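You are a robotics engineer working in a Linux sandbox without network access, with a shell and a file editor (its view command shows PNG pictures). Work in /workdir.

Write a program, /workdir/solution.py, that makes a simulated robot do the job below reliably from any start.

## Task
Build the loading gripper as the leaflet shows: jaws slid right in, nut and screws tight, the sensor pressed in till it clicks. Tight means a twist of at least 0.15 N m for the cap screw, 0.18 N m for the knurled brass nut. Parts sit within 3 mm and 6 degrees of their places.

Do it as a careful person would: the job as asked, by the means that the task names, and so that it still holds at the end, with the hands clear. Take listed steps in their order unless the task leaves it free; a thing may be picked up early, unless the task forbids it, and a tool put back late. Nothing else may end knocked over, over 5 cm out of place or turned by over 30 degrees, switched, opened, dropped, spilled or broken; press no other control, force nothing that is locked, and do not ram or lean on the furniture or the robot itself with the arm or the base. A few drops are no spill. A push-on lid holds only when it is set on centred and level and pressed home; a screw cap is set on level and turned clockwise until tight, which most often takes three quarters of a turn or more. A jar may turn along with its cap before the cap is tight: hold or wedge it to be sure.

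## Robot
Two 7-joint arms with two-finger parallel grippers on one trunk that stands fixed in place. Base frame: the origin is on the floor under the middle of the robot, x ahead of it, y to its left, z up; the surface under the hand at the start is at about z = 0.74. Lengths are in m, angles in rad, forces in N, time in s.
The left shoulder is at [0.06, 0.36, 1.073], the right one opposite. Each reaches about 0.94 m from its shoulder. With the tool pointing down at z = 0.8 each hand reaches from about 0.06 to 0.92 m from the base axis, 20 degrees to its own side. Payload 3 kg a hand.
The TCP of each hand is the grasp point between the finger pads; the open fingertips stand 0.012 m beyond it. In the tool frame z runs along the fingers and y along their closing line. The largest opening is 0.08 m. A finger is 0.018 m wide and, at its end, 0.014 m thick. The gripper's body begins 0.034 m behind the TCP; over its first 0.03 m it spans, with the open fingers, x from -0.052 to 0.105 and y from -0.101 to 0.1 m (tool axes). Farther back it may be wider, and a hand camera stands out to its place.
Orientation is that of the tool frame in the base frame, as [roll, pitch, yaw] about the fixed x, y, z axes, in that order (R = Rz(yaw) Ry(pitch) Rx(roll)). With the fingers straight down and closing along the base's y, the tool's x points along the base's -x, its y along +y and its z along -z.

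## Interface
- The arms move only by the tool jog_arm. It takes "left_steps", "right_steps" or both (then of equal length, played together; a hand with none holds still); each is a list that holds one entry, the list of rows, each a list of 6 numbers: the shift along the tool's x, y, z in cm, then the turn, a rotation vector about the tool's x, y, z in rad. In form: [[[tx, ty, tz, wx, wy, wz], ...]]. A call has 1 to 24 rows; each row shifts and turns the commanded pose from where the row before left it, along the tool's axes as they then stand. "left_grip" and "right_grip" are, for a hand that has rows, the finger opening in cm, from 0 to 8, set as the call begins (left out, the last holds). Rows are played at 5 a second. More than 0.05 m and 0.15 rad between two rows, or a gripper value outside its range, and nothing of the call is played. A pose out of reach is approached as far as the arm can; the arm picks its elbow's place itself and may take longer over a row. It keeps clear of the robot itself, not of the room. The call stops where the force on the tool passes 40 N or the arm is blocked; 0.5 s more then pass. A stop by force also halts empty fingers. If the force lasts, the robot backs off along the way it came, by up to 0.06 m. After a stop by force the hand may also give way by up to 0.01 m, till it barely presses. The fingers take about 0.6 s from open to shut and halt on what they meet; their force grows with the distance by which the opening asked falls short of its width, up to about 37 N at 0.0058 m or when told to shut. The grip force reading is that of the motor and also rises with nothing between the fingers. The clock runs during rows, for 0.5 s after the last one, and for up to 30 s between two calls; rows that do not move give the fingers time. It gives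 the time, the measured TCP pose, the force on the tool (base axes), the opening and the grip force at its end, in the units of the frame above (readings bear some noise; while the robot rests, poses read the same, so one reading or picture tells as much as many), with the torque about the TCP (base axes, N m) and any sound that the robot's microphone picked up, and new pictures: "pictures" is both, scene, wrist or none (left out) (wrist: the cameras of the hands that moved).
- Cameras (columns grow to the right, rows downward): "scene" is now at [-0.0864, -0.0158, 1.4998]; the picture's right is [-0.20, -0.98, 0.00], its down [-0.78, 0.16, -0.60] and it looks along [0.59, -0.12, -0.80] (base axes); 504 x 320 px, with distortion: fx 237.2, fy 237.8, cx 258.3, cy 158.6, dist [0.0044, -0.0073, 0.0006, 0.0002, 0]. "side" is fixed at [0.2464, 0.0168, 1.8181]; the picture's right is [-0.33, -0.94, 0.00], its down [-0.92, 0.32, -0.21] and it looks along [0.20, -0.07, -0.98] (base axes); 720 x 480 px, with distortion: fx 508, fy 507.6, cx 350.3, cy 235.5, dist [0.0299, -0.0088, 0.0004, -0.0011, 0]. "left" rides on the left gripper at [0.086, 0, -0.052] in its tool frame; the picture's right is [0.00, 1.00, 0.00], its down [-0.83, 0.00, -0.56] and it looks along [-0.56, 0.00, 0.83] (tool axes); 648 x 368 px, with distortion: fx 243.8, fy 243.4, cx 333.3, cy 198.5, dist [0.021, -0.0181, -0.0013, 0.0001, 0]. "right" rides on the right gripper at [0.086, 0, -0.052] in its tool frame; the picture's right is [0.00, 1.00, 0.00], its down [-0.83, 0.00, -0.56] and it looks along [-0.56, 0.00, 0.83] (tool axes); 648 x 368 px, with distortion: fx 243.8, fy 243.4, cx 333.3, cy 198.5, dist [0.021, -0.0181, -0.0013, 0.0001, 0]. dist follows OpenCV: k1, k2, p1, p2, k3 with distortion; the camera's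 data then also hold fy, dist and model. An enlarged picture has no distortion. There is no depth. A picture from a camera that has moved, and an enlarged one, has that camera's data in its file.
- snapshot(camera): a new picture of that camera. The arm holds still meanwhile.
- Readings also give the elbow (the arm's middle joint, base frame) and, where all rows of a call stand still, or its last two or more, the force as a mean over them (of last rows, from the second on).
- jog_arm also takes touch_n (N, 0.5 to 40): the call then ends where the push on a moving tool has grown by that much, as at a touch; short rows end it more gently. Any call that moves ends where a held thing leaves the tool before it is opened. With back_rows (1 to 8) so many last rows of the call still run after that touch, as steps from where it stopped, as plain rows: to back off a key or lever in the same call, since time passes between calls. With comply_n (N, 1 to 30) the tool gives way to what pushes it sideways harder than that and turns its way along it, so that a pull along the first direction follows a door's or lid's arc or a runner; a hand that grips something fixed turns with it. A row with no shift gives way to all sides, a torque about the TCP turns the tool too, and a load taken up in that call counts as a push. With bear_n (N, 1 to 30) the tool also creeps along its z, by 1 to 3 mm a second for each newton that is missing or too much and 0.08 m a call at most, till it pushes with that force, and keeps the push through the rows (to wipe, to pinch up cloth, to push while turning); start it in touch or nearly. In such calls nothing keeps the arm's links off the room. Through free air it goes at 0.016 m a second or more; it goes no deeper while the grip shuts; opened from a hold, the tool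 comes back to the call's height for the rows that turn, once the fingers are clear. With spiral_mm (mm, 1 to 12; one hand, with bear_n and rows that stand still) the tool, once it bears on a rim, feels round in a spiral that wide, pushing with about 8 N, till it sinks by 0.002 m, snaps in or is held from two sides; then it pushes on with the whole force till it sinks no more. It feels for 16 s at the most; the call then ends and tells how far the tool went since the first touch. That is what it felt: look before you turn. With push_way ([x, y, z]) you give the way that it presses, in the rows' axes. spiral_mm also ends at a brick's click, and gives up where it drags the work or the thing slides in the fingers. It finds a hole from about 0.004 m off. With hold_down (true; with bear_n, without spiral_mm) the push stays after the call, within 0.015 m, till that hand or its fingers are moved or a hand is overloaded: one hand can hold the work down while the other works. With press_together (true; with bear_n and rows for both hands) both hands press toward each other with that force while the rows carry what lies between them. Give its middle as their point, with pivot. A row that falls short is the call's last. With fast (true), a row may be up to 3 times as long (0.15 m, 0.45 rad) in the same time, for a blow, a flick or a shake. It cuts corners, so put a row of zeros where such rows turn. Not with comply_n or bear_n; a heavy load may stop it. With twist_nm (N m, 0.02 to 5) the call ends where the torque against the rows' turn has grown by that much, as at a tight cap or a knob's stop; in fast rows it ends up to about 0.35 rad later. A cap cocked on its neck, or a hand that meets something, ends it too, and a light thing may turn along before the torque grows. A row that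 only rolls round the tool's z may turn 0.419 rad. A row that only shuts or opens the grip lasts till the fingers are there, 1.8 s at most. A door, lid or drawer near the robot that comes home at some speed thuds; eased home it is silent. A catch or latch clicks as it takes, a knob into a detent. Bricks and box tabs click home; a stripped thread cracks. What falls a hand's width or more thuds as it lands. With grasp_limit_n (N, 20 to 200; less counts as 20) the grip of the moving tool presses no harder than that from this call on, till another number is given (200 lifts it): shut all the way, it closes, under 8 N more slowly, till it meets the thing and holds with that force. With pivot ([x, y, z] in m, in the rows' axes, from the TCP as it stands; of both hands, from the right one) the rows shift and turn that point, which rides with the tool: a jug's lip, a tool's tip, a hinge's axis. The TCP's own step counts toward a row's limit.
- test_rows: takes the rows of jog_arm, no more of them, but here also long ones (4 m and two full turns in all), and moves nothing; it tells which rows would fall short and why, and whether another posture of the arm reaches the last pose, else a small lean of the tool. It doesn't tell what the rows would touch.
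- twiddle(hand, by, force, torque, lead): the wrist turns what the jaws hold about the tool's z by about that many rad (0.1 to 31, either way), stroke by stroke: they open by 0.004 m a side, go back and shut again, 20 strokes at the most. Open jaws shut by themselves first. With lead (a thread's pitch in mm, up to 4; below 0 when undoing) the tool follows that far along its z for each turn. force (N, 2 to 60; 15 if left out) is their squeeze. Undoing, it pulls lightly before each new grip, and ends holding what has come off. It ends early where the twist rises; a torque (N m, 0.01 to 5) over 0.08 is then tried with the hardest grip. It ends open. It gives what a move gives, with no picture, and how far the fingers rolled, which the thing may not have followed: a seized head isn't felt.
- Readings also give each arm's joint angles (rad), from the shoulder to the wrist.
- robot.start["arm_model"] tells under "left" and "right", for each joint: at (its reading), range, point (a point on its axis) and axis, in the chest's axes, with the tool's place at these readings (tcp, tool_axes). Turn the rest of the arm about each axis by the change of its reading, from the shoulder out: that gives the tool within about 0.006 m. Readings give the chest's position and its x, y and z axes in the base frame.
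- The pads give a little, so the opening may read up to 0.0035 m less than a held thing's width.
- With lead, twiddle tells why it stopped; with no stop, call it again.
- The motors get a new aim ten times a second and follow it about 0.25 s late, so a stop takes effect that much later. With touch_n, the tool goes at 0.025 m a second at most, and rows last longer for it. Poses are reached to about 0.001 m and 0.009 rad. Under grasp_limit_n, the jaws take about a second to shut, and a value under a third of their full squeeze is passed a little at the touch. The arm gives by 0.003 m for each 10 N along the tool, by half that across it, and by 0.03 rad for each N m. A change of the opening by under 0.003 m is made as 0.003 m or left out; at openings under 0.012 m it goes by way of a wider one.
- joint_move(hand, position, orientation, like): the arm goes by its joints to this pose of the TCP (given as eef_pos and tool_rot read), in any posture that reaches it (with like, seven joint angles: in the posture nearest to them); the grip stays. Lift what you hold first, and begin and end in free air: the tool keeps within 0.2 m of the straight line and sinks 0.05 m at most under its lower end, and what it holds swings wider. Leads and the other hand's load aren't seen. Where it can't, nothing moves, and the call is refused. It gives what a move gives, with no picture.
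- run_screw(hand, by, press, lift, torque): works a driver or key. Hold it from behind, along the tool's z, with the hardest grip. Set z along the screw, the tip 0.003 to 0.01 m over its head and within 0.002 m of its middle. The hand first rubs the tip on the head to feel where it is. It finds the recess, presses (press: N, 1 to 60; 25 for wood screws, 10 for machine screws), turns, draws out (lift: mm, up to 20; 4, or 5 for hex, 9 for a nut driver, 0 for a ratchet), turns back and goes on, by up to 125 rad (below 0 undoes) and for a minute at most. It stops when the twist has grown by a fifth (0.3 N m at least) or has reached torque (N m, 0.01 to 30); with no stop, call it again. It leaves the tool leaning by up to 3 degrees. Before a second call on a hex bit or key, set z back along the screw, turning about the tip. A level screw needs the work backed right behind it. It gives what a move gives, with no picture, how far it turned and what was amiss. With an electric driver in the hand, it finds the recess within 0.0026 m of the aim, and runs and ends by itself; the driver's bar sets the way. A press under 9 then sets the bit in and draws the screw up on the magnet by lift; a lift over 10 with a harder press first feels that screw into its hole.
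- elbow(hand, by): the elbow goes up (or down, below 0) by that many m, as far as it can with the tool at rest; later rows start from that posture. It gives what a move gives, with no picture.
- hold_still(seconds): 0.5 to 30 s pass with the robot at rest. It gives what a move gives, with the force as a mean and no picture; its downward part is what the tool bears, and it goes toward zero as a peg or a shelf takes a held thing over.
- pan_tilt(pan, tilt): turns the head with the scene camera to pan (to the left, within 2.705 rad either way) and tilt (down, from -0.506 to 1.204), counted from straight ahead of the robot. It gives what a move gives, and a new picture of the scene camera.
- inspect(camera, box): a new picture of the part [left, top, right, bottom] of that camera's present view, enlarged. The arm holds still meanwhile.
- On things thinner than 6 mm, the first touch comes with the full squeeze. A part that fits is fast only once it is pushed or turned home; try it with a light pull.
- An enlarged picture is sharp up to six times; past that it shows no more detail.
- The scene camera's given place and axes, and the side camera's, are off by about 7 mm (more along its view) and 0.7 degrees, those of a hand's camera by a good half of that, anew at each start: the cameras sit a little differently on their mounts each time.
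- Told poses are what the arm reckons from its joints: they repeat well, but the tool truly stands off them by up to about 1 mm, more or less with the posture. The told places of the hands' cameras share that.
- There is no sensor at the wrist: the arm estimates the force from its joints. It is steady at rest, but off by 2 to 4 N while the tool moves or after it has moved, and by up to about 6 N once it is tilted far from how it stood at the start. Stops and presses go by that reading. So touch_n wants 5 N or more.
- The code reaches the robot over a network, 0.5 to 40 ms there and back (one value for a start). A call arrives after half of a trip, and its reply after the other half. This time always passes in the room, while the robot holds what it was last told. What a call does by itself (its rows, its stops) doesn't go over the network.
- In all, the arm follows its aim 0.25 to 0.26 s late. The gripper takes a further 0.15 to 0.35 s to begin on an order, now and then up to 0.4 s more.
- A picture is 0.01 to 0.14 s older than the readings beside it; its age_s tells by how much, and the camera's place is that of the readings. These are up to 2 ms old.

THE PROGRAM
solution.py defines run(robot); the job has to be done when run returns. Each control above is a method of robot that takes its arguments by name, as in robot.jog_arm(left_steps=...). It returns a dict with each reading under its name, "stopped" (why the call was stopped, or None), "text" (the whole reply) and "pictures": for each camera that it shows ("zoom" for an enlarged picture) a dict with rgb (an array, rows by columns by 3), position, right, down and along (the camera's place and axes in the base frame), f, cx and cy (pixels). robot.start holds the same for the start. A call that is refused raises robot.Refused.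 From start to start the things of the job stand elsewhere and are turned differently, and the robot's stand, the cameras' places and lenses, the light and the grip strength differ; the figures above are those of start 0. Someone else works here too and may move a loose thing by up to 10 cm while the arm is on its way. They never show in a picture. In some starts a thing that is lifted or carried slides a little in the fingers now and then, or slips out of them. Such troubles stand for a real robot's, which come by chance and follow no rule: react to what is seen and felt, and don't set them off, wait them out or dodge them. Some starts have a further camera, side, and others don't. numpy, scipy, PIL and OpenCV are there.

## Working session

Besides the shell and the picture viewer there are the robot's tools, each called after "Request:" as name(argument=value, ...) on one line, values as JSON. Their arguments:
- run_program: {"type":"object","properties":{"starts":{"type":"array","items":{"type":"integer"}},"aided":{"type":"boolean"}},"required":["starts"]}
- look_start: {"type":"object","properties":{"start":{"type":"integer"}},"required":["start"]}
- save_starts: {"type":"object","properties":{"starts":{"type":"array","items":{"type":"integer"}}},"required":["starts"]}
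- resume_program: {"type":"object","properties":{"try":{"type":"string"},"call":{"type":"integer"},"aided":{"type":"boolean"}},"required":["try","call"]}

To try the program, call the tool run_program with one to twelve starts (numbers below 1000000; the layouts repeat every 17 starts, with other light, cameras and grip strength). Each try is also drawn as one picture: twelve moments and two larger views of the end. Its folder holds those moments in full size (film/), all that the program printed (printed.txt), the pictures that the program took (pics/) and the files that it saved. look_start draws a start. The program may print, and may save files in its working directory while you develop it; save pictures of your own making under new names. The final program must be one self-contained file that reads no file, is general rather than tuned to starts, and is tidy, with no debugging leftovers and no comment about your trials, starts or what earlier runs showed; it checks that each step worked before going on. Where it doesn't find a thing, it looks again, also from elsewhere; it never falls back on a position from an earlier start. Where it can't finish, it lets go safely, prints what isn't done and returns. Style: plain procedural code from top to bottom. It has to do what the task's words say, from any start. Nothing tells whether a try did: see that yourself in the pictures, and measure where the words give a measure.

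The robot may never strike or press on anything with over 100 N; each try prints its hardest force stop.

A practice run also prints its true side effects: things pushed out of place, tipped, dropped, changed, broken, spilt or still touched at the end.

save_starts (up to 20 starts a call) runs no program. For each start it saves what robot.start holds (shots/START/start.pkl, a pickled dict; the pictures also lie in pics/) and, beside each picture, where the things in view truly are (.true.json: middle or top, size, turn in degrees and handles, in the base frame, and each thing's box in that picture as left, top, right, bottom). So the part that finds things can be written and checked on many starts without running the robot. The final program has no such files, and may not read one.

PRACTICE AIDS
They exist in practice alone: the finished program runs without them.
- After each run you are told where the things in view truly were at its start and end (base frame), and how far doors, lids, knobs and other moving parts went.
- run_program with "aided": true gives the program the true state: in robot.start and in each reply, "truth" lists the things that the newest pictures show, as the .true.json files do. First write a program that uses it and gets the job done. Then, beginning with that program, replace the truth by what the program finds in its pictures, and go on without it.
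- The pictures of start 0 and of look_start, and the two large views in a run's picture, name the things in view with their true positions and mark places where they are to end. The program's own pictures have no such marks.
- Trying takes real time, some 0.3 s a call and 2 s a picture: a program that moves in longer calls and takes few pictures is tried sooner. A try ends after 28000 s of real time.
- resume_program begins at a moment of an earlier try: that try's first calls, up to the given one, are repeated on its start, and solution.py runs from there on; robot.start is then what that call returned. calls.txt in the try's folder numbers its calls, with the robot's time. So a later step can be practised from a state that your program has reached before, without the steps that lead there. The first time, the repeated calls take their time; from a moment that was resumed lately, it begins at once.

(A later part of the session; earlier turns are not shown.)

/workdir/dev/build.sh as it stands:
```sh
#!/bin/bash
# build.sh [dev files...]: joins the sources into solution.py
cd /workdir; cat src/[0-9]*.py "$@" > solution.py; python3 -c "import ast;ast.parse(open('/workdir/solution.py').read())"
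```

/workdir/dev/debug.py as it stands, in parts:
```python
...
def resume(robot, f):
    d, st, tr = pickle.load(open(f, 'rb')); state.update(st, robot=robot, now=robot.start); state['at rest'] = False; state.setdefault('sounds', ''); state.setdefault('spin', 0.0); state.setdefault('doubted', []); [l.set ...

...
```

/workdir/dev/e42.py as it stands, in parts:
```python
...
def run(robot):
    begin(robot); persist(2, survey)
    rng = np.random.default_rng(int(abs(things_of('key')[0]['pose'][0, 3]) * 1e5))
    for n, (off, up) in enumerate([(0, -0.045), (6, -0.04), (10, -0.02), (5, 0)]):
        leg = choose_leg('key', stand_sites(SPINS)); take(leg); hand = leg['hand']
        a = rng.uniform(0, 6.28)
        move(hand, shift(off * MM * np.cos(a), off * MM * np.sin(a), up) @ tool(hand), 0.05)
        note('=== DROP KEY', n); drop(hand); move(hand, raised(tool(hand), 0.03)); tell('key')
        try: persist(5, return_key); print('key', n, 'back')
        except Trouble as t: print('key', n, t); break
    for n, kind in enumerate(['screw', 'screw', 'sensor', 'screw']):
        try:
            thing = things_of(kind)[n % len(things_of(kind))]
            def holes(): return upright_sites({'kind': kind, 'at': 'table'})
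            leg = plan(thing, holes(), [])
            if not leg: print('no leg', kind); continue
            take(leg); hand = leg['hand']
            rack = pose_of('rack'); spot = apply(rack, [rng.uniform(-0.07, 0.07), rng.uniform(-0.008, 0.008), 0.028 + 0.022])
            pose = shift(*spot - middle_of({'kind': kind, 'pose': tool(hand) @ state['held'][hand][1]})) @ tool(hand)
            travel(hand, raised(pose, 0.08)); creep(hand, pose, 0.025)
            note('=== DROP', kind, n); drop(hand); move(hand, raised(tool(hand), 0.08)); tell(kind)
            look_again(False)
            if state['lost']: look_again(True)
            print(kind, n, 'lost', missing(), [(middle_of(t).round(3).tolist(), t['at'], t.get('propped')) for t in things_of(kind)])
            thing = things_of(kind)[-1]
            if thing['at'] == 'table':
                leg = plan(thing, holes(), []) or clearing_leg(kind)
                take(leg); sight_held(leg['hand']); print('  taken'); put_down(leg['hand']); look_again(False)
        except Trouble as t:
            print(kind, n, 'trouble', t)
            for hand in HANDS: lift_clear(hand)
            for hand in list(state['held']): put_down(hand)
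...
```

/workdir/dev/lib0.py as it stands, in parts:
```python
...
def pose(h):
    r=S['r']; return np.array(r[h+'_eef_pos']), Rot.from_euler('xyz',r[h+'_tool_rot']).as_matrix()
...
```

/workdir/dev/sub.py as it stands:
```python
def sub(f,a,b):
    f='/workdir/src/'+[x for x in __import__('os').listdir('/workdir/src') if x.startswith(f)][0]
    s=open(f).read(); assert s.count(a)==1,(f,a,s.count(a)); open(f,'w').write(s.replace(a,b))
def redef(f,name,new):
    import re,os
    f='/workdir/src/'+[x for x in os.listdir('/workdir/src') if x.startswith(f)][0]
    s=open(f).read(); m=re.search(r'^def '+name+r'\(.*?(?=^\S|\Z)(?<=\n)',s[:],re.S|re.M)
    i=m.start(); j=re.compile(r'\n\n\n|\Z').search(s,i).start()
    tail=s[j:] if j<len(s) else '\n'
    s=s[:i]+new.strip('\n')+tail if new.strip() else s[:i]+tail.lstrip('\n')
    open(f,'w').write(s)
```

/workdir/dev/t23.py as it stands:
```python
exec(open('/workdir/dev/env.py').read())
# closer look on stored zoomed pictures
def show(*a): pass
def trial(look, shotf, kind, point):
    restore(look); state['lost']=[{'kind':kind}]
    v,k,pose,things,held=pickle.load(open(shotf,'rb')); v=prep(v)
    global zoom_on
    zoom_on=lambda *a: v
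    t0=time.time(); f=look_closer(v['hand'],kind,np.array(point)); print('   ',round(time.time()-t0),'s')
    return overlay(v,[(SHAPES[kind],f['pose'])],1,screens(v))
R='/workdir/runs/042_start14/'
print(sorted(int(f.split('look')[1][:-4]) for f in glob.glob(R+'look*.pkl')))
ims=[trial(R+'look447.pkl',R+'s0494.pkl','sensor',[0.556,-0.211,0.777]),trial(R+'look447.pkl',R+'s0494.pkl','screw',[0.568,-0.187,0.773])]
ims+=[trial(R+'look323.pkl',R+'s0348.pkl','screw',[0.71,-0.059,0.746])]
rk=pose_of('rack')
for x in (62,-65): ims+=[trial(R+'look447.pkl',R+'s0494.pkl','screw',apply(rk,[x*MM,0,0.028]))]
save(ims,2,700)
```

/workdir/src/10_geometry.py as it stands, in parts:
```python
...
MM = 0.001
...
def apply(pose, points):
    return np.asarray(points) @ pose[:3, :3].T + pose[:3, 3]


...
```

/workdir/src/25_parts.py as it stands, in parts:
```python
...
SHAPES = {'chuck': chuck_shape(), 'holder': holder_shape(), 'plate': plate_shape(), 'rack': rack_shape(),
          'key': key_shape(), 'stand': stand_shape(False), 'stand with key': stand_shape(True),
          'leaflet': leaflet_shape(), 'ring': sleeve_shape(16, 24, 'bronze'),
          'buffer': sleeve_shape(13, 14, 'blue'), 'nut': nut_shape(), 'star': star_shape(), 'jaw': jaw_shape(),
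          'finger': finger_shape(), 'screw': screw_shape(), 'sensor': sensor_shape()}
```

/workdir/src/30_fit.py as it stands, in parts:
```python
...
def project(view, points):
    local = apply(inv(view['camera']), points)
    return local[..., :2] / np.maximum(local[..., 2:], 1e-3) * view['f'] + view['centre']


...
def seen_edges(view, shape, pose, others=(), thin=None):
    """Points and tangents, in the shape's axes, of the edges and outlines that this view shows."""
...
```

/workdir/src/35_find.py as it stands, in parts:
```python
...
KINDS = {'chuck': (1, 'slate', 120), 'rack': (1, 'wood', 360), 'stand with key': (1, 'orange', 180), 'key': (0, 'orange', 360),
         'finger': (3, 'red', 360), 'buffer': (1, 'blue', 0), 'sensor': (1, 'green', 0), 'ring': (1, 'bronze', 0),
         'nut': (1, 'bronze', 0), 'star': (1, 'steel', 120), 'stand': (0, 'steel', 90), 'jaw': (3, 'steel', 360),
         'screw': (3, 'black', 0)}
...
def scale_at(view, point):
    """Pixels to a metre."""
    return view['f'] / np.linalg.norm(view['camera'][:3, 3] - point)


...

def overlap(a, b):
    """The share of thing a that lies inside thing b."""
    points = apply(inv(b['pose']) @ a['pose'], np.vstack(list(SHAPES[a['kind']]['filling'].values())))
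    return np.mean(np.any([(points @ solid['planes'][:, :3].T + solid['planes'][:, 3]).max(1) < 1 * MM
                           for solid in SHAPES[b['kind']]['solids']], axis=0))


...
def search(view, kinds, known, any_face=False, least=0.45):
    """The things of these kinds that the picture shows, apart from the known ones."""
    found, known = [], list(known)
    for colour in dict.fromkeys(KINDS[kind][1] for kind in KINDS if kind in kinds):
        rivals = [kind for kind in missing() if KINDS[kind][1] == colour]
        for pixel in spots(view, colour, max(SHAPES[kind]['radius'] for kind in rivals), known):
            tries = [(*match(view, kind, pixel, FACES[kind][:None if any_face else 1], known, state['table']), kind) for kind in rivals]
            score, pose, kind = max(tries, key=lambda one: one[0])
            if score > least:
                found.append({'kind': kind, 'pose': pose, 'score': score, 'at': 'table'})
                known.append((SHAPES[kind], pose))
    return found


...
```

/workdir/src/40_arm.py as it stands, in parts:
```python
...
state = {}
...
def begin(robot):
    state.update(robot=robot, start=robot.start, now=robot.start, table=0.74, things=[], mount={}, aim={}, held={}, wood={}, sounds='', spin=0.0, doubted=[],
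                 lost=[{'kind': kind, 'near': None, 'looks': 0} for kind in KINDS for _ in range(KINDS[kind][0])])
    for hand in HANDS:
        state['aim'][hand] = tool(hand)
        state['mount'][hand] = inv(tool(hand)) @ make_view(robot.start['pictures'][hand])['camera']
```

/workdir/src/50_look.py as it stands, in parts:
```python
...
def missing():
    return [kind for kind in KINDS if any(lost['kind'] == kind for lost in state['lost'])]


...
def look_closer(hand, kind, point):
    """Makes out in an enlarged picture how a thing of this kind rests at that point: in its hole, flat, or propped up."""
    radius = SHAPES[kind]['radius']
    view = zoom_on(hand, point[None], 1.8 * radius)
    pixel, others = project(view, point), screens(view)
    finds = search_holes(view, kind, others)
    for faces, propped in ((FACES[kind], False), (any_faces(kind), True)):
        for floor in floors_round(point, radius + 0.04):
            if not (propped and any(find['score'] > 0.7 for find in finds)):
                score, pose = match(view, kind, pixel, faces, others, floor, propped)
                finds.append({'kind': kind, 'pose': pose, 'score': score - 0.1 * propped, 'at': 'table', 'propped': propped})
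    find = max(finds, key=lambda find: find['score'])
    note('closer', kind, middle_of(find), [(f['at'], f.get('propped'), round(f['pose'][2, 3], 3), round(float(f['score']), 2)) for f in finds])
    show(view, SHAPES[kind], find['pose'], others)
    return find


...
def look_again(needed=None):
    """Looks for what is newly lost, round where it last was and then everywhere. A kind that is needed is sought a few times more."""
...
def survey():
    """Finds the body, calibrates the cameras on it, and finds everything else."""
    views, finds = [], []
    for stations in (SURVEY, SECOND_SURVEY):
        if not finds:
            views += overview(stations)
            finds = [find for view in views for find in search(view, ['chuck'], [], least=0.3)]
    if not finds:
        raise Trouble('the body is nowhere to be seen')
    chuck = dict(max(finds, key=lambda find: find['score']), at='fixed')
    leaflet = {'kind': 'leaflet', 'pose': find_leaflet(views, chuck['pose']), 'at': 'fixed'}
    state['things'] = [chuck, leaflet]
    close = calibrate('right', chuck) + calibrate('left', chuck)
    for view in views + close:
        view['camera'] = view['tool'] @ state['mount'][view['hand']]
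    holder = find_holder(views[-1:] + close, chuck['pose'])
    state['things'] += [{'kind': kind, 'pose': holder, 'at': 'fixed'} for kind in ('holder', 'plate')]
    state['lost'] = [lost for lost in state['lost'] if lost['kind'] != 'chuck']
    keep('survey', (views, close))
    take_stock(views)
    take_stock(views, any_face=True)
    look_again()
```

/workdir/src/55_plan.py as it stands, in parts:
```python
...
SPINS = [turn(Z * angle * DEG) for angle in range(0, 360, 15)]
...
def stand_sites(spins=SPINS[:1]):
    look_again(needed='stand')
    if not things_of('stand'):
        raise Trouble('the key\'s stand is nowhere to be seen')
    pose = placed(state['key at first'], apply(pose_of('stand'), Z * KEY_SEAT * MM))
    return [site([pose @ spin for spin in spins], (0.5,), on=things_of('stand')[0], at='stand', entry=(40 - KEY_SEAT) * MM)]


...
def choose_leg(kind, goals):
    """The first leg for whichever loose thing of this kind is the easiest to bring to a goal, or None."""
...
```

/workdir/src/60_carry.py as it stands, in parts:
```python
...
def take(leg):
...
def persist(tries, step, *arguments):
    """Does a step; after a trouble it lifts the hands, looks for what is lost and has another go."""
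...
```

View /workdir/v/a.png

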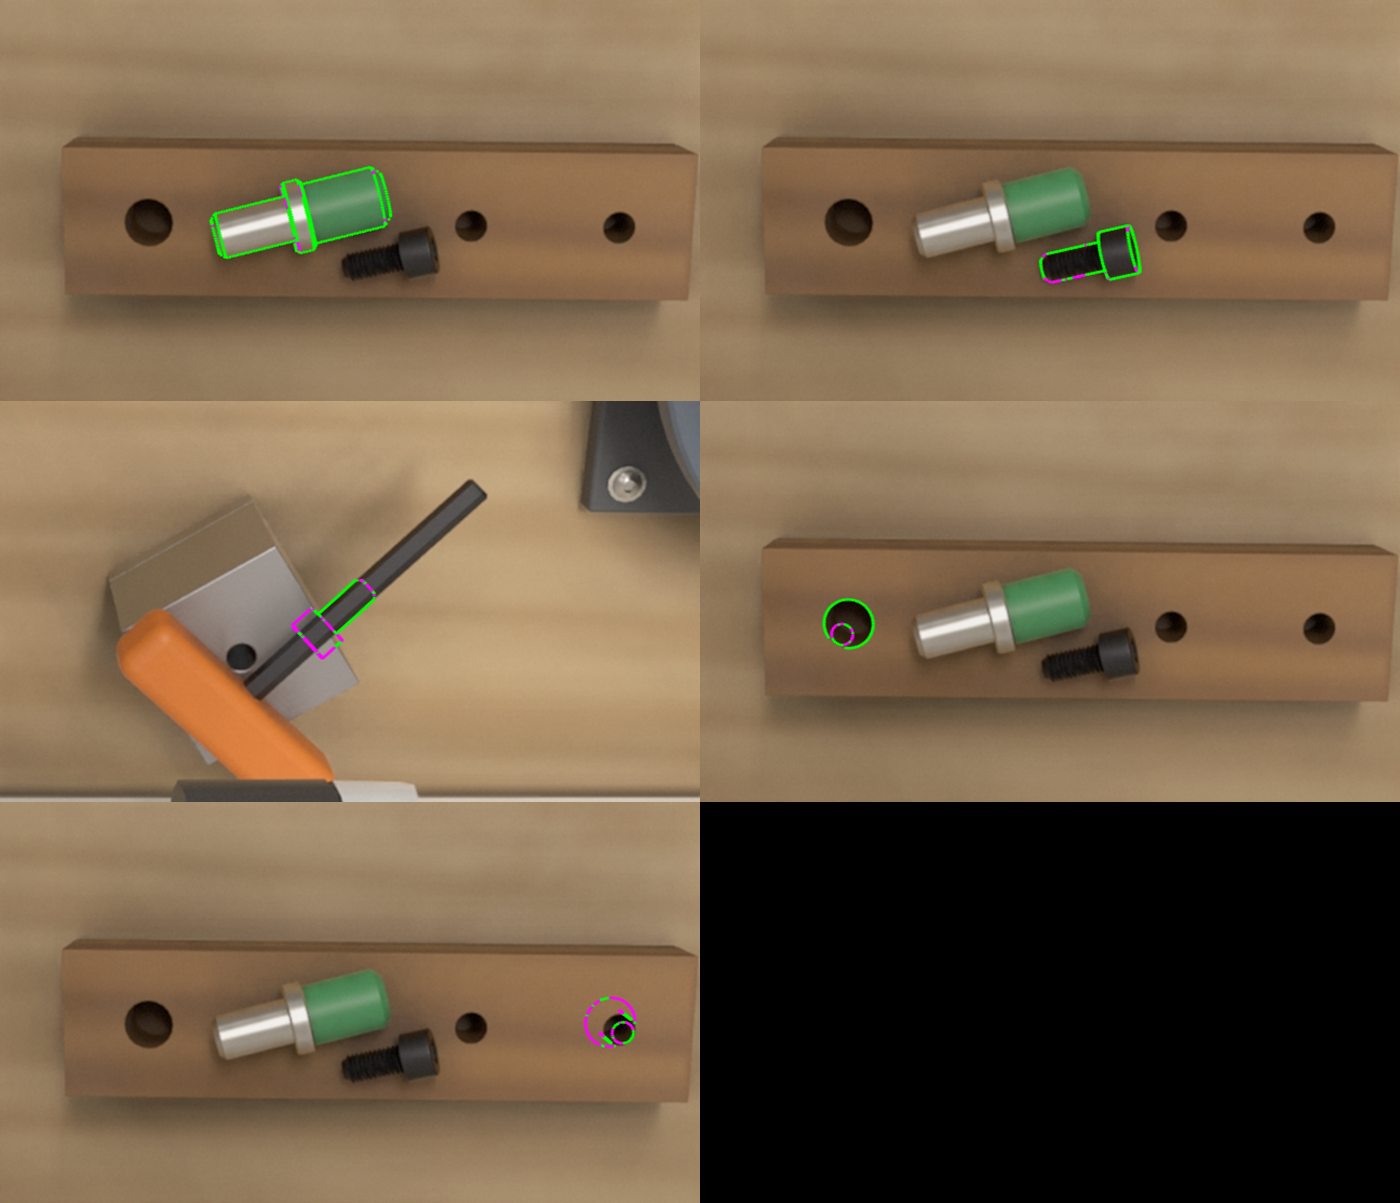

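```bash
cd /workdir; grep -n "cKDTree\|lean(" src/*.py | cut -c1-120; cat > /tmp/ed.py <<'E'
exec(open('dev/sub.py').read())
sub('35',"def overlap(a, b):",'''def novelty(view, shape, pose, others):
    """Falls from 1 to 0 as the shape's edges come to lie on those of the other things, such as the rim of a hole."""
    known = np.vstack([project(view, apply(at, seen_edges(view, other, at)[0])) for other, at in others])
    own = project(view, apply(pose, seen_edges(view, shape, pose, others)[0]))
    apart = cKDTree(known).query(own)[0] > 1.2 * MM * scale_at(view, pose[:3, 3])
    return min(1, apart.sum() / max(0.75 * len(own), 1))


def overlap(a, b):''')
sub('50',"""                finds.append({'kind': kind, 'pose': pose, 'score': score - 0.1 * propped, 'at': 'table', 'propped': propped})""",
"""                score = score * novelty(view, SHAPES[kind], pose, others) - 0.1 * propped
                finds.append({'kind': kind, 'pose': pose, 'score': score, 'at': 'table', 'propped': propped})""")
E
python3 /tmp/ed.py; python3 dev/t23.py
sed -i "s/\[l.setdefault('sought', True) for l in state\['lost'\]\]/[l.setdefault('looks', 1) for l in state['lost']]/" dev/debug.py
python3 - <<'E'
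s=open('/workdir/dev/e42.py').read()
s=s.replace("            look_again(False)\n            if state['lost']: look_again(True)\n","            look_again()\n").replace("look_again(False)","look_again()")
s=s.replace("""        leg = choose_leg('key', stand_sites(SPINS)); take(leg); hand = leg['hand']
""","""        def get():
            if not state['held']: take(choose_leg('key', stand_sites(SPINS)))
        persist(4, get); hand = list(state['held'])[0]
""")
open('/workdir/dev/e42.py','w').write(s)
E
dev/build.sh dev/debug.py dev/e42.py
```

```text
src/10_geometry.py:4:from scipy.spatial import ConvexHull, cKDTree
src/10_geometry.py:80:def lean(a, b):
[70, 91, 114, 140, 164, 238, 261, 315, 319, 323, 347, 352, 356, 360, 363, 366, 370, 373, 376, 380, 383, 387, 390, 393, 416, 421, 425, 447, 450, 453, 457, 460, 463, 467, 470, 473, 477, 480, 484, 487, 490, 493, 528]
closer sensor [ 0.556 -0.212  0.777] [('table', False, np.float64(0.786), 0.11), ('table', False, np.float64(0.779), 0.76)]
    1 s
closer screw [ 0.568 -0.188  0.773] [('table', False, np.float64(0.744), 0.0), ('table', False, np.float64(0.771), 0.6), ('table', True, np.float64(0.744), -0.1), ('table', True, np.float64(0.769), 0.47)]
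    4 s
closer screw [ 0.715 -0.063  0.746] [('table', False, np.float64(0.744), 0.34), ('table', True, np.float64(0.742), 0.28)]
    2 s
closer screw [ 0.559 -0.252  0.78 ] [('table', False, np.float64(0.744), 0.0), ('table', False, np.float64(0.793), 0.14), ('table', True, np.float64(0.74), -0.1), ('table', True, np.float64(0.793), 0.07)]
    3 s
closer screw [ 0.557 -0.13   0.78 ] [('table', False, np.float64(0.744), 0.0), ('table', False, np.float64(0.793), 0.19), ('table', True, np.float64(0.74), -0.1), ('table', True, np.float64(0.793), 0.14)]
    3 s
```

Request:
run_program(starts=[2,11,14,5], aided=true)

```text
start 2: the program crashed; ended at 8 s after 5 calls; force stops 0; side effects: none; picture: runs/043_start2/film.png
truly, at the start (base frame, m): base jaw middle [0.441, 0.103, 0.757], turned -15.0 degrees; gripper finger middle [0.641, 0.115, 0.765], turned -172.0 degrees; base jaw middle [0.428, 0.168, 0.757], turned -25.0 degrees; gripper finger middle [0.425, 0.287, 0.765], turned -16.0 degrees; base jaw middle [0.548, 0.266, 0.757], turned -43.0 degrees; gripper finger middle [0.319, 0.264, 0.765], turned 126.0 degrees; bronze ring middle [0.295, 0.073, 0.752], turned -139.0 degrees; blue buffer middle [0.532, 0.122, 0.747], turned 102.0 degrees; pusher star middle [0.326, -0.278, 0.747], turned 58.0 degrees; cap screw middle [0.379, -0.053, 0.745], turned -105.0 degrees; cap screw middle [0.39, -0.121, 0.745], turned 19.0 degrees; cap screw middle [0.568, -0.284, 0.745], turned 99.0 degrees; knurled brass nut middle [0.405, -0.391, 0.746], turned 74.0 degrees; green sensor middle [0.46, -0.352, 0.771], turned -90.0 degrees; cross-handled hex key middle [0.633, -0.251, 0.798], turned -115.0 degrees; screw rack middle [0.46, -0.29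, 0.754], turned -90.0 degrees
truly, at the end (base frame, m): base jaw middle [0.441, 0.103, 0.757], turned -15.0 degrees; gripper finger middle [0.641, 0.115, 0.765], turned -172.0 degrees; base jaw middle [0.428, 0.168, 0.757], turned -25.0 degrees; gripper finger middle [0.425, 0.287, 0.765], turned -16.0 degrees; base jaw middle [0.548, 0.266, 0.757], turned -43.0 degrees; gripper finger middle [0.319, 0.264, 0.765], turned 126.0 degrees; bronze ring middle [0.295, 0.073, 0.752], turned -139.0 degrees; blue buffer middle [0.532, 0.122, 0.747], turned 102.0 degrees; pusher star middle [0.326, -0.278, 0.747], turned 58.0 degrees; cap screw middle [0.379, -0.053, 0.745], turned -105.0 degrees; cap screw middle [0.39, -0.121, 0.745], turned 19.0 degrees; cap screw middle [0.568, -0.284, 0.745], turned 99.0 degrees; knurled brass nut middle [0.405, -0.391, 0.746], turned 74.0 degrees; green sensor middle [0.46, -0.352, 0.771], turned -90.0 degrees; screw rack middle [0.46, -0.29, 0.754], turned -90.0 degrees; plated sleeve middle [0.375, -0.71, 0.769], turned -16.0 degrees
Traceback (most recent call last):
  File "solution.py", line 2446, in run
    begin(robot); persist(2, survey)
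                  ~~~~~~~^^^^^^^^^^^
  File "solution.py", line 2003, in persist
    look_again()
    ~~~~~~~~~~^^
  File "solution.py", line 1324, in look_again
    look_for_lost(view)
    ~~~~~~~~~~~~~^^^^^^
  File "solution.py", line 1310, in look_for_lost
    adopt([look_closer(view['hand'], find['kind'], middle_of(find)) if find['kind'] in HOLDS else find])
    ~~~~~^^^^^^^^^^^^^^^^^^^^^^^^^^^^^^^^^^^^^^^^^^^^^^^^^^^^^^^^^^^^^^^^^^^^^^^^^^^^^^^^^^^^^^^^^^^^^^^
  File "solution.py", line 1247, in adopt
    near = np.linalg.norm((middle_of(find) - pose_of('chuck')[:3, 3])[:2]) < 0.62
                                             ~~~~~~~^^^^^^^^^
  File "solution.py", line 1159, in pose_of
    return things_of(kind)[0]['pose']
           ~~~~~~~~~~~~~~~^^^
IndexError: list index out of range

start 11: the program crashed; ended at 10 s after 5 calls; force stops 0; side effects: none; picture: runs/043_start11/film.png
truly, at the start (base frame, m): base jaw middle [0.394, 0.006, 0.757], turned -101.0 degrees; gripper finger middle [0.55, 0.095, 0.765], turned 25.0 degrees; base jaw middle [0.409, 0.292, 0.757], turned -89.0 degrees; gripper finger middle [0.347, 0.267, 0.765], turned -56.0 degrees; base jaw middle [0.405, 0.207, 0.757], turned -85.0 degrees; gripper finger middle [0.541, 0.299, 0.765], turned 31.0 degrees; bronze ring middle [0.43, 0.388, 0.752], turned -77.0 degrees; blue buffer middle [0.471, 0.217, 0.747], turned 9.0 degrees; pusher star middle [0.331, 0.136, 0.747], turned 88.0 degrees; cap screw middle [0.55, -0.207, 0.745], turned 154.0 degrees; cap screw middle [0.311, -0.215, 0.745], turned 40.0 degrees; cap screw middle [0.402, -0.254, 0.745], turned 179.0 degrees; knurled brass nut middle [0.358, -0.355, 0.746], turned 75.0 degrees; green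 sensor middle [0.458, -0.419, 0.749], turned -147.0 degrees; cross-handled hex key middle [0.594, -0.295, 0.798], turned -55.0 degrees; key stand middle [0.594, -0.295, 0.76], turned -55.0 degrees
truly, at the end (base frame, m): base jaw middle [0.394, 0.006, 0.757], turned -101.0 degrees; gripper finger middle [0.55, 0.095, 0.765], turned 25.0 degrees; base jaw middle [0.409, 0.292, 0.757], turned -89.0 degrees; gripper finger middle [0.347, 0.267, 0.765], turned -56.0 degrees; base jaw middle [0.405, 0.207, 0.757], turned -85.0 degrees; gripper finger middle [0.541, 0.299, 0.765], turned 31.0 degrees; bronze ring middle [0.43, 0.388, 0.752], turned -77.0 degrees; blue buffer middle [0.471, 0.217, 0.747], turned 9.0 degrees; pusher star middle [0.331, 0.136, 0.747], turned 88.0 degrees; cap screw middle [0.55, -0.207, 0.745], turned 154.0 degrees; cap screw middle [0.311, -0.215, 0.745], turned 40.0 degrees; cap screw middle [0.402, -0.254, 0.745], turned 179.0 degrees; knurled brass nut middle [0.358, -0.355, 0.746], turned 75.0 degrees; green sensor middle [0.458, -0.419, 0.749], turned -147.0 degrees; cross-handled hex key middle [0.594, -0.295, 0.798], turned -55.0 degrees; screw rack middle [0.46, -0.29, 0.754], turned -90.0 degrees
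Traceback (most recent call last):
  File "solution.py", line 2446, in run
    begin(robot); persist(2, survey)
                  ~~~~~~~^^^^^^^^^^^
  File "solution.py", line 2003, in persist
    look_again()
    ~~~~~~~~~~^^
  File "solution.py", line 1324, in look_again
    look_for_lost(view)
    ~~~~~~~~~~~~~^^^^^^
  File "solution.py", line 1310, in look_for_lost
    adopt([look_closer(view['hand'], find['kind'], middle_of(find)) if find['kind'] in HOLDS else find])
    ~~~~~^^^^^^^^^^^^^^^^^^^^^^^^^^^^^^^^^^^^^^^^^^^^^^^^^^^^^^^^^^^^^^^^^^^^^^^^^^^^^^^^^^^^^^^^^^^^^^^
  File "solution.py", line 1247, in adopt
    near = np.linalg.norm((middle_of(find) - pose_of('chuck')[:3, 3])[:2]) < 0.62
                                             ~~~~~~~^^^^^^^^^
  File "solution.py", line 1159, in pose_of
    return things_of(kind)[0]['pose']
           ~~~~~~~~~~~~~~~^^^
IndexError: list index out of range

start 14: the program crashed; ended at 7 s after 5 calls; force stops 0; side effects: none; picture: runs/043_start14/film.png
truly, at the start (base frame, m): base jaw middle [0.679, 0.237, 0.757], turned 152.0 degrees; gripper finger middle [0.703, 0.123, 0.765], turned 79.0 degrees; base jaw middle [0.64, 0.338, 0.757], turned -52.0 degrees; gripper finger middle [0.725, 0.181, 0.765], turned -2.0 degrees; base jaw middle [0.749, 0.345, 0.757], turned -51.0 degrees; gripper finger middle [0.447, 0.091, 0.765], turned -141.0 degrees; bronze ring middle [0.545, 0.219, 0.752], turned -79.0 degrees; blue buffer middle [0.438, 0.263, 0.747], turned 5.0 degrees; pusher star middle [0.454, -0.004, 0.747], turned 31.0 degrees; cap screw middle [0.599, -0.071, 0.745], turned -140.0 degrees; cap screw middle [0.406, -0.105, 0.745], turned 151.0 degrees; cap screw middle [0.495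, -0.104, 0.745], turned -129.0 degrees; knurled brass nut middle [0.459, -0.197, 0.746], turned 48.0 degrees; green sensor middle [0.668, -0.307, 0.749], turned 35.0 degrees; cross-handled hex key middle [0.712, -0.098, 0.798], turned -57.0 degrees; screw rack middle [0.56, -0.19, 0.754], turned -90.0 degrees
truly, at the end (base frame, m): base jaw middle [0.679, 0.237, 0.757], turned 152.0 degrees; gripper finger middle [0.703, 0.123, 0.765], turned 79.0 degrees; base jaw middle [0.64, 0.338, 0.757], turned -52.0 degrees; gripper finger middle [0.725, 0.181, 0.765], turned -2.0 degrees; base jaw middle [0.749, 0.345, 0.757], turned -51.0 degrees; gripper finger middle [0.447, 0.091, 0.765], turned -141.0 degrees; bronze ring middle [0.545, 0.219, 0.752], turned -79.0 degrees; blue buffer middle [0.438, 0.263, 0.747], turned 5.0 degrees; pusher star middle [0.454, -0.004, 0.747], turned 31.0 degrees; cap screw middle [0.599, -0.071, 0.745], turned -140.0 degrees; cap screw middle [0.406, -0.105, 0.745], turned 151.0 degrees; cap screw middle [0.495, -0.104, 0.745], turned -129.0 degrees; knurled brass nut middle [0.459, -0.197, 0.746], turned 48.0 degrees; green sensor middle [0.668, -0.307, 0.749], turned 35.0 degrees; plated sleeve middle [0.475, -0.61, 0.769], turned -16.0 degrees; plated sleeve middle [0.547, -0.61, 0.769], turned 95.0 degrees
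Traceback (most recent call last):
  File "solution.py", line 2446, in run
    begin(robot); persist(2, survey)
                  ~~~~~~~^^^^^^^^^^^
  File "solution.py", line 2003, in persist
    look_again()
    ~~~~~~~~~~^^
  File "solution.py", line 1324, in look_again
    look_for_lost(view)
    ~~~~~~~~~~~~~^^^^^^
  File "solution.py", line 1310, in look_for_lost
    adopt([look_closer(view['hand'], find['kind'], middle_of(find)) if find['kind'] in HOLDS else find])
    ~~~~~^^^^^^^^^^^^^^^^^^^^^^^^^^^^^^^^^^^^^^^^^^^^^^^^^^^^^^^^^^^^^^^^^^^^^^^^^^^^^^^^^^^^^^^^^^^^^^^
  File "solution.py", line 1247, in adopt
    near = np.linalg.norm((middle_of(find) - pose_of('chuck')[:3, 3])[:2]) < 0.62
                                             ~~~~~~~^^^^^^^^^
  File "solution.py", line 1159, in pose_of
    return things_of(kind)[0]['pose']
           ~~~~~~~~~~~~~~~^^^
IndexError: list index out of range

start 5: the program crashed; ended at 9 s after 5 calls; force stops 0; side effects: none; picture: runs/043_start5/film.png
truly, at the start (base frame, m): base jaw middle [0.516, 0.146, 0.757], turned -11.0 degrees; gripper finger middle [0.6, 0.119, 0.765], turned -161.0 degrees; base jaw middle [0.559, 0.23, 0.757], turned 167.0 degrees; gripper finger middle [0.389, 0.344, 0.765], turned 172.0 degrees; base jaw middle [0.485, 0.367, 0.757], turned -144.0 degrees; gripper finger middle [0.557, 0.332, 0.765], turned -109.0 degrees; bronze ring middle [0.418, 0.139, 0.752], turned -71.0 degrees; blue buffer middle [0.615, 0.055, 0.747], turned 1.0 degrees; pusher star middle [0.41, -0.128, 0.747], turned 26.0 degrees; cap screw middle [0.498, -0.161, 0.745], turned 126.0 degrees; cap screw middle [0.613, -0.138, 0.745], turned 55.0 degrees; cap screw middle [0.402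, -0.396, 0.745], turned 25.0 degrees; knurled brass nut middle [0.295, -0.232, 0.746], turned 130.0 degrees; green sensor middle [0.527, -0.451, 0.749], turned -61.0 degrees; cross-handled hex key middle [0.579, -0.313, 0.798], turned -83.0 degrees; key stand middle [0.579, -0.313, 0.76], turned -83.0 degrees
truly, at the end (base frame, m): base jaw middle [0.516, 0.146, 0.757], turned -11.0 degrees; gripper finger middle [0.6, 0.119, 0.765], turned -161.0 degrees; base jaw middle [0.559, 0.23, 0.757], turned 167.0 degrees; gripper finger middle [0.389, 0.344, 0.765], turned 172.0 degrees; base jaw middle [0.485, 0.367, 0.757], turned -144.0 degrees; gripper finger middle [0.557, 0.332, 0.765], turned -109.0 degrees; bronze ring middle [0.418, 0.139, 0.752], turned -71.0 degrees; blue buffer middle [0.615, 0.055, 0.747], turned 1.0 degrees; pusher star middle [0.41, -0.128, 0.747], turned 26.0 degrees; cap screw middle [0.498, -0.161, 0.745], turned 126.0 degrees; cap screw middle [0.613, -0.138, 0.745], turned 55.0 degrees; cap screw middle [0.402, -0.396, 0.745], turned 25.0 degrees; knurled brass nut middle [0.295, -0.232, 0.746], turned 130.0 degrees; green sensor middle [0.527, -0.451, 0.749], turned -61.0 degrees; cross-handled hex key middle [0.579, -0.313, 0.798], turned -83.0 degrees; screw rack middle [0.46, -0.29, 0.754], turned -90.0 degrees
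Traceback (most recent call last):
  File "solution.py", line 2446, in run
    begin(robot); persist(2, survey)
                  ~~~~~~~^^^^^^^^^^^
  File "solution.py", line 2003, in persist
    look_again()
    ~~~~~~~~~~^^
  File "solution.py", line 1324, in look_again
    look_for_lost(view)
    ~~~~~~~~~~~~~^^^^^^
  File "solution.py", line 1310, in look_for_lost
    adopt([look_closer(view['hand'], find['kind'], middle_of(find)) if find['kind'] in HOLDS else find])
    ~~~~~^^^^^^^^^^^^^^^^^^^^^^^^^^^^^^^^^^^^^^^^^^^^^^^^^^^^^^^^^^^^^^^^^^^^^^^^^^^^^^^^^^^^^^^^^^^^^^^
  File "solution.py", line 1247, in adopt
    near = np.linalg.norm((middle_of(find) - pose_of('chuck')[:3, 3])[:2]) < 0.62
                                             ~~~~~~~^^^^^^^^^
  File "solution.py", line 1159, in pose_of
    return things_of(kind)[0]['pose']
           ~~~~~~~~~~~~~~~^^^
IndexError: list index out of range
```

```bash
cd /workdir; cat > /tmp/ed.py <<'E'
exec(open('dev/sub.py').read())
sub('40',"""things=[], mount={}, aim={}, held={}, wood={}, sounds='', spin=0.0, doubted=[],
                 lost=[{'kind': kind, 'near': None, 'looks': 0} for kind in KINDS for _ in range(KINDS[kind][0])])""",
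"""things=[], lost=[], doubted=[],
                 mount={}, aim={}, held={}, wood={}, sounds='', spin=0.0)""")
sub('50',"""    state['lost'] = [lost for lost in state['lost'] if lost['kind'] != 'chuck']
""","""    state['lost'] = [{'kind': kind, 'near': None, 'looks': 0} for kind in KINDS if kind != 'chuck' for _ in range(KINDS[kind][0])]
""")
sub('35',"rivals = [kind for kind in missing() if KINDS[kind][1] == colour]","rivals = [kind for kind in KINDS if kind in kinds + missing() and KINDS[kind][1] == colour]")
E
python3 /tmp/ed.py; dev/build.sh dev/debug.py dev/e42.py
```

```text
(no output)
```

Request:
run_program(starts=[2,11,14,5], aided=true)

```text
start 2: the program crashed; ended at 840 s after 510 calls; force stops 0; side effects: none; picture: runs/044_start2/film.png
truly, at the start (base frame, m): base jaw middle [0.441, 0.103, 0.757], turned -15.0 degrees; gripper finger middle [0.641, 0.115, 0.765], turned -172.0 degrees; base jaw middle [0.428, 0.168, 0.757], turned -25.0 degrees; gripper finger middle [0.425, 0.287, 0.765], turned -16.0 degrees; base jaw middle [0.548, 0.266, 0.757], turned -43.0 degrees; gripper finger middle [0.319, 0.264, 0.765], turned 126.0 degrees; bronze ring middle [0.295, 0.073, 0.752], turned -139.0 degrees; blue buffer middle [0.532, 0.122, 0.747], turned 102.0 degrees; pusher star middle [0.326, -0.278, 0.747], turned 58.0 degrees; cap screw middle [0.379, -0.053, 0.745], turned -105.0 degrees; cap screw middle [0.39, -0.121, 0.745], turned 19.0 degrees; cap screw middle [0.568, -0.284, 0.745], turned 99.0 degrees; knurled brass nut middle [0.405, -0.391, 0.746], turned 74.0 degrees; green sensor middle [0.46, -0.352, 0.771], turned -90.0 degrees; cross-handled hex key middle [0.633, -0.251, 0.798], turned -115.0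 degrees; screw rack middle [0.46, -0.29, 0.754], turned -90.0 degrees
truly, at the end (base frame, m): base jaw middle [0.441, 0.103, 0.757], turned -15.0 degrees; gripper finger middle [0.641, 0.115, 0.765], turned -172.0 degrees; base jaw middle [0.428, 0.168, 0.757], turned -25.0 degrees; gripper finger middle [0.425, 0.287, 0.765], turned -16.0 degrees; base jaw middle [0.548, 0.266, 0.757], turned -43.0 degrees; gripper finger middle [0.319, 0.264, 0.765], turned 126.0 degrees; bronze ring middle [0.295, 0.073, 0.752], turned -139.0 degrees; blue buffer middle [0.532, 0.122, 0.747], turned 102.0 degrees; pusher star middle [0.326, -0.278, 0.747], turned 58.0 degrees; cap screw middle [0.465, -0.241, 0.773], turned -106.0 degrees; cap screw middle [0.39, -0.121, 0.745], turned 19.0 degrees; cap screw middle [0.568, -0.284, 0.745], turned 99.0 degrees; knurled brass nut middle [0.405, -0.391, 0.746], turned 74.0 degrees; green sensor middle [0.459, -0.352, 0.771], turned -90.0 degrees; cross-handled hex key middle [0.609, -0.228, 0.789], turned 42.0 degrees; key stand middle [0.637, -0.252, 0.76], turned -118.0 degrees
key 0 back
Trouble: the fingers missed the key.
key 1 back
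Trouble: the key has slid in the fingers.
Trouble: the key is not where it was.
Trouble: the key's stand is nowhere to be seen.
Trouble: the key's stand is nowhere to be seen.
Trouble: the key's stand is nowhere to be seen.
key 2 5 goes have failed
screw 0 trouble the fingers came down on something by the screw
screw 1 lost ['stand'] [([0.567, -0.283, 0.745], 'table', None), ([0.389, -0.12, 0.746], 'table', None), ([0.464, -0.241, 0.773], 'table', False)]
screw 1 trouble the key has been moved
Traceback (most recent call last):
  File "solution.py", line 2461, in run
    leg = plan(thing, holes(), [])
  File "solution.py", line 1582, in plan
    i, h, g = np.unravel_index(totals.argmin(), totals.shape)
                               ~~~~~~~~~~~~~^^
ValueError: attempt to get argmin of an empty sequence

start 11: the program ran to its end; ended at 823 s after 473 calls; force stops 0; side effects: none; picture: runs/044_start11/film.png
truly, at the start (base frame, m): base jaw middle [0.394, 0.006, 0.757], turned -101.0 degrees; gripper finger middle [0.55, 0.095, 0.765], turned 25.0 degrees; base jaw middle [0.409, 0.292, 0.757], turned -89.0 degrees; gripper finger middle [0.347, 0.267, 0.765], turned -56.0 degrees; base jaw middle [0.405, 0.207, 0.757], turned -85.0 degrees; gripper finger middle [0.541, 0.299, 0.765], turned 31.0 degrees; bronze ring middle [0.43, 0.388, 0.752], turned -77.0 degrees; blue buffer middle [0.471, 0.217, 0.747], turned 9.0 degrees; pusher star middle [0.331, 0.136, 0.747], turned 88.0 degrees; cap screw middle [0.55, -0.207, 0.745], turned 154.0 degrees; cap screw middle [0.311, -0.215, 0.745], turned 40.0 degrees; cap screw middle [0.402, -0.254, 0.745], turned 179.0 degrees; knurled brass nut middle [0.358, -0.355, 0.746], turned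 75.0 degrees; green sensor middle [0.458, -0.419, 0.749], turned -147.0 degrees; cross-handled hex key middle [0.594, -0.295, 0.798], turned -55.0 degrees; key stand middle [0.594, -0.295, 0.76], turned -55.0 degrees
truly, at the end (base frame, m): base jaw middle [0.394, 0.006, 0.757], turned -101.0 degrees; gripper finger middle [0.55, 0.095, 0.765], turned 25.0 degrees; base jaw middle [0.409, 0.292, 0.757], turned -89.0 degrees; gripper finger middle [0.347, 0.267, 0.765], turned -56.0 degrees; base jaw middle [0.405, 0.207, 0.757], turned -85.0 degrees; gripper finger middle [0.541, 0.299, 0.765], turned 31.0 degrees; bronze ring middle [0.43, 0.388, 0.752], turned -77.0 degrees; blue buffer middle [0.471, 0.217, 0.747], turned 9.0 degrees; pusher star middle [0.331, 0.136, 0.747], turned 88.0 degrees; cap screw middle [0.455, -0.196, 0.745], turned -85.0 degrees; cap screw middle [0.311, -0.215, 0.745], turned 40.0 degrees; cap screw middle [0.402, -0.254, 0.745], turned 179.0 degrees; knurled brass nut middle [0.358, -0.355, 0.746], turned 75.0 degrees; green sensor middle [0.341, -0.141, 0.75], turned -105.0 degrees; cross-handled hex key middle [0.593, -0.294, 0.798], turned -55.0 degrees; screw rack middle [0.459, -0.29, 0.754], turned -89.0 degrees
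key 0 back
Trouble: the screw has been moved.
key 1 back
key 2 back
key 3 back
no leg screw
no leg screw
sensor 2 lost [] [([0.468, -0.364, 0.777], 'table', False)]
  taken
no leg screw

start 14: the program ran to its end; ended at 785 s after 475 calls; force stops 0; side effects: none; picture: runs/044_start14/film.png
truly, at the start (base frame, m): base jaw middle [0.679, 0.237, 0.757], turned 152.0 degrees; gripper finger middle [0.703, 0.123, 0.765], turned 79.0 degrees; base jaw middle [0.64, 0.338, 0.757], turned -52.0 degrees; gripper finger middle [0.725, 0.181, 0.765], turned -2.0 degrees; base jaw middle [0.749, 0.345, 0.757], turned -51.0 degrees; gripper finger middle [0.447, 0.091, 0.765], turned -141.0 degrees; bronze ring middle [0.545, 0.219, 0.752], turned -79.0 degrees; blue buffer middle [0.438, 0.263, 0.747], turned 5.0 degrees; pusher star middle [0.454, -0.004, 0.747], turned 31.0 degrees; cap screw middle [0.599, -0.071, 0.745], turned -140.0 degrees; cap screw middle [0.406, -0.105, 0.745], turned 151.0 degrees; cap screw middle [0.495, -0.104, 0.745], turned -129.0 degrees; knurled brass nut middle [0.459, -0.197, 0.746], turned 48.0 degrees; green sensor middle [0.668, -0.307, 0.749], turned 35.0 degrees; cross-handled hex key middle [0.712, -0.098, 0.798], turned -57.0 degrees; screw rack middle [0.56, -0.19, 0.754], turned -90.0 degrees
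truly, at the end (base frame, m): base jaw middle [0.679, 0.237, 0.757], turned 152.0 degrees; gripper finger middle [0.703, 0.123, 0.765], turned 79.0 degrees; base jaw middle [0.64, 0.338, 0.757], turned -52.0 degrees; gripper finger middle [0.725, 0.181, 0.765], turned -2.0 degrees; base jaw middle [0.749, 0.345, 0.757], turned -51.0 degrees; gripper finger middle [0.447, 0.091, 0.765], turned -141.0 degrees; bronze ring middle [0.545, 0.219, 0.752], turned -79.0 degrees; blue buffer middle [0.438, 0.263, 0.747], turned 5.0 degrees; pusher star middle [0.454, -0.004, 0.747], turned 31.0 degrees; cap screw middle [0.599, -0.071, 0.745], turned -140.0 degrees; cap screw middle [0.406, -0.105, 0.745], turned 151.0 degrees; cap screw middle [0.51, 0.29, 0.745], turned -144.0 degrees; knurled brass nut middle [0.459, -0.197, 0.746], turned 48.0 degrees; green sensor middle [0.423, 0.353, 0.75], turned -21.0 degrees; plated sleeve middle [0.475, -0.61, 0.769], turned -16.0 degrees; plated sleeve middle [0.547, -0.61, 0.769], turned 95.0 degrees
key 0 back
Trouble: no hand can get there.
key 1 back
Trouble: no hand can get there.
key 2 back
Trouble: no hand can get there.
Trouble: no hand can get there.
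key 3 back
no leg screw
screw 1 lost [] [([0.597, -0.071, 0.746], 'table', None), ([0.406, -0.106, 0.746], 'table', None), ([0.561, -0.205, 0.773], 'table', False)]
  taken
sensor 2 lost [] [([0.554, -0.194, 0.777], 'table', False)]
  taken
no leg screw

start 5: the program ran to its end; ended at 968 s after 495 calls; force stops 0; side effects: none; picture: runs/044_start5/film.png
truly, at the start (base frame, m): base jaw middle [0.516, 0.146, 0.757], turned -11.0 degrees; gripper finger middle [0.6, 0.119, 0.765], turned -161.0 degrees; base jaw middle [0.559, 0.23, 0.757], turned 167.0 degrees; gripper finger middle [0.389, 0.344, 0.765], turned 172.0 degrees; base jaw middle [0.485, 0.367, 0.757], turned -144.0 degrees; gripper finger middle [0.557, 0.332, 0.765], turned -109.0 degrees; bronze ring middle [0.418, 0.139, 0.752], turned -71.0 degrees; blue buffer middle [0.615, 0.055, 0.747], turned 1.0 degrees; pusher star middle [0.41, -0.128, 0.747], turned 26.0 degrees; cap screw middle [0.498, -0.161, 0.745], turned 126.0 degrees; cap screw middle [0.613, -0.138, 0.745], turned 55.0 degrees; cap screw middle [0.402, -0.396, 0.745], turned 25.0 degrees; knurled brass nut middle [0.295, -0.232, 0.746], turned 130.0 degrees; green sensor middle [0.527, -0.451, 0.749], turned -61.0 degrees; cross-handled hex key middle [0.579, -0.313, 0.798], turned -83.0 degrees; key stand middle [0.579, -0.313, 0.76], turned -83.0 degrees
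truly, at the end (base frame, m): base jaw middle [0.516, 0.146, 0.757], turned -11.0 degrees; gripper finger middle [0.6, 0.119, 0.765], turned -161.0 degrees; base jaw middle [0.559, 0.23, 0.757], turned 167.0 degrees; gripper finger middle [0.389, 0.344, 0.765], turned 172.0 degrees; base jaw middle [0.485, 0.367, 0.757], turned -144.0 degrees; gripper finger middle [0.557, 0.332, 0.765], turned -109.0 degrees; bronze ring middle [0.418, 0.139, 0.752], turned -71.0 degrees; blue buffer middle [0.615, 0.055, 0.747], turned 1.0 degrees; pusher star middle [0.41, -0.128, 0.747], turned 25.0 degrees; cap screw middle [0.364, -0.241, 0.745], turned 25.0 degrees; cap screw middle [0.613, -0.138, 0.745], turned 55.0 degrees; cap screw middle [0.33, -0.14, 0.745], turned -160.0 degrees; knurled brass nut middle [0.295, -0.232, 0.746], turned 130.0 degrees; green sensor middle [0.527, -0.451, 0.749], turned -61.0 degrees; cross-handled hex key middle [0.579, -0.313, 0.798], turned -83.0 degrees; screw rack middle [0.46, -0.29, 0.754], turned -90.0 degrees
Trouble: the key is not where it was.
Trouble: the key is not where it was.
key 0 back
Trouble: the key has slid in the fingers.
key 1 back
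key 2 back
Trouble: the key has been moved.
key 3 back
screw 0 lost [] [([0.614, -0.138, 0.746], 'table', None), ([0.402, -0.396, 0.746], 'table', None), ([0.461, -0.346, 0.773], 'table', False)]
  taken
screw 1 lost [] [([0.614, -0.138, 0.746], 'table', None), ([0.365, -0.241, 0.745], 'table', False), ([0.467, -0.235, 0.773], 'table', False)]
  taken
no leg sensor
no leg screw
```

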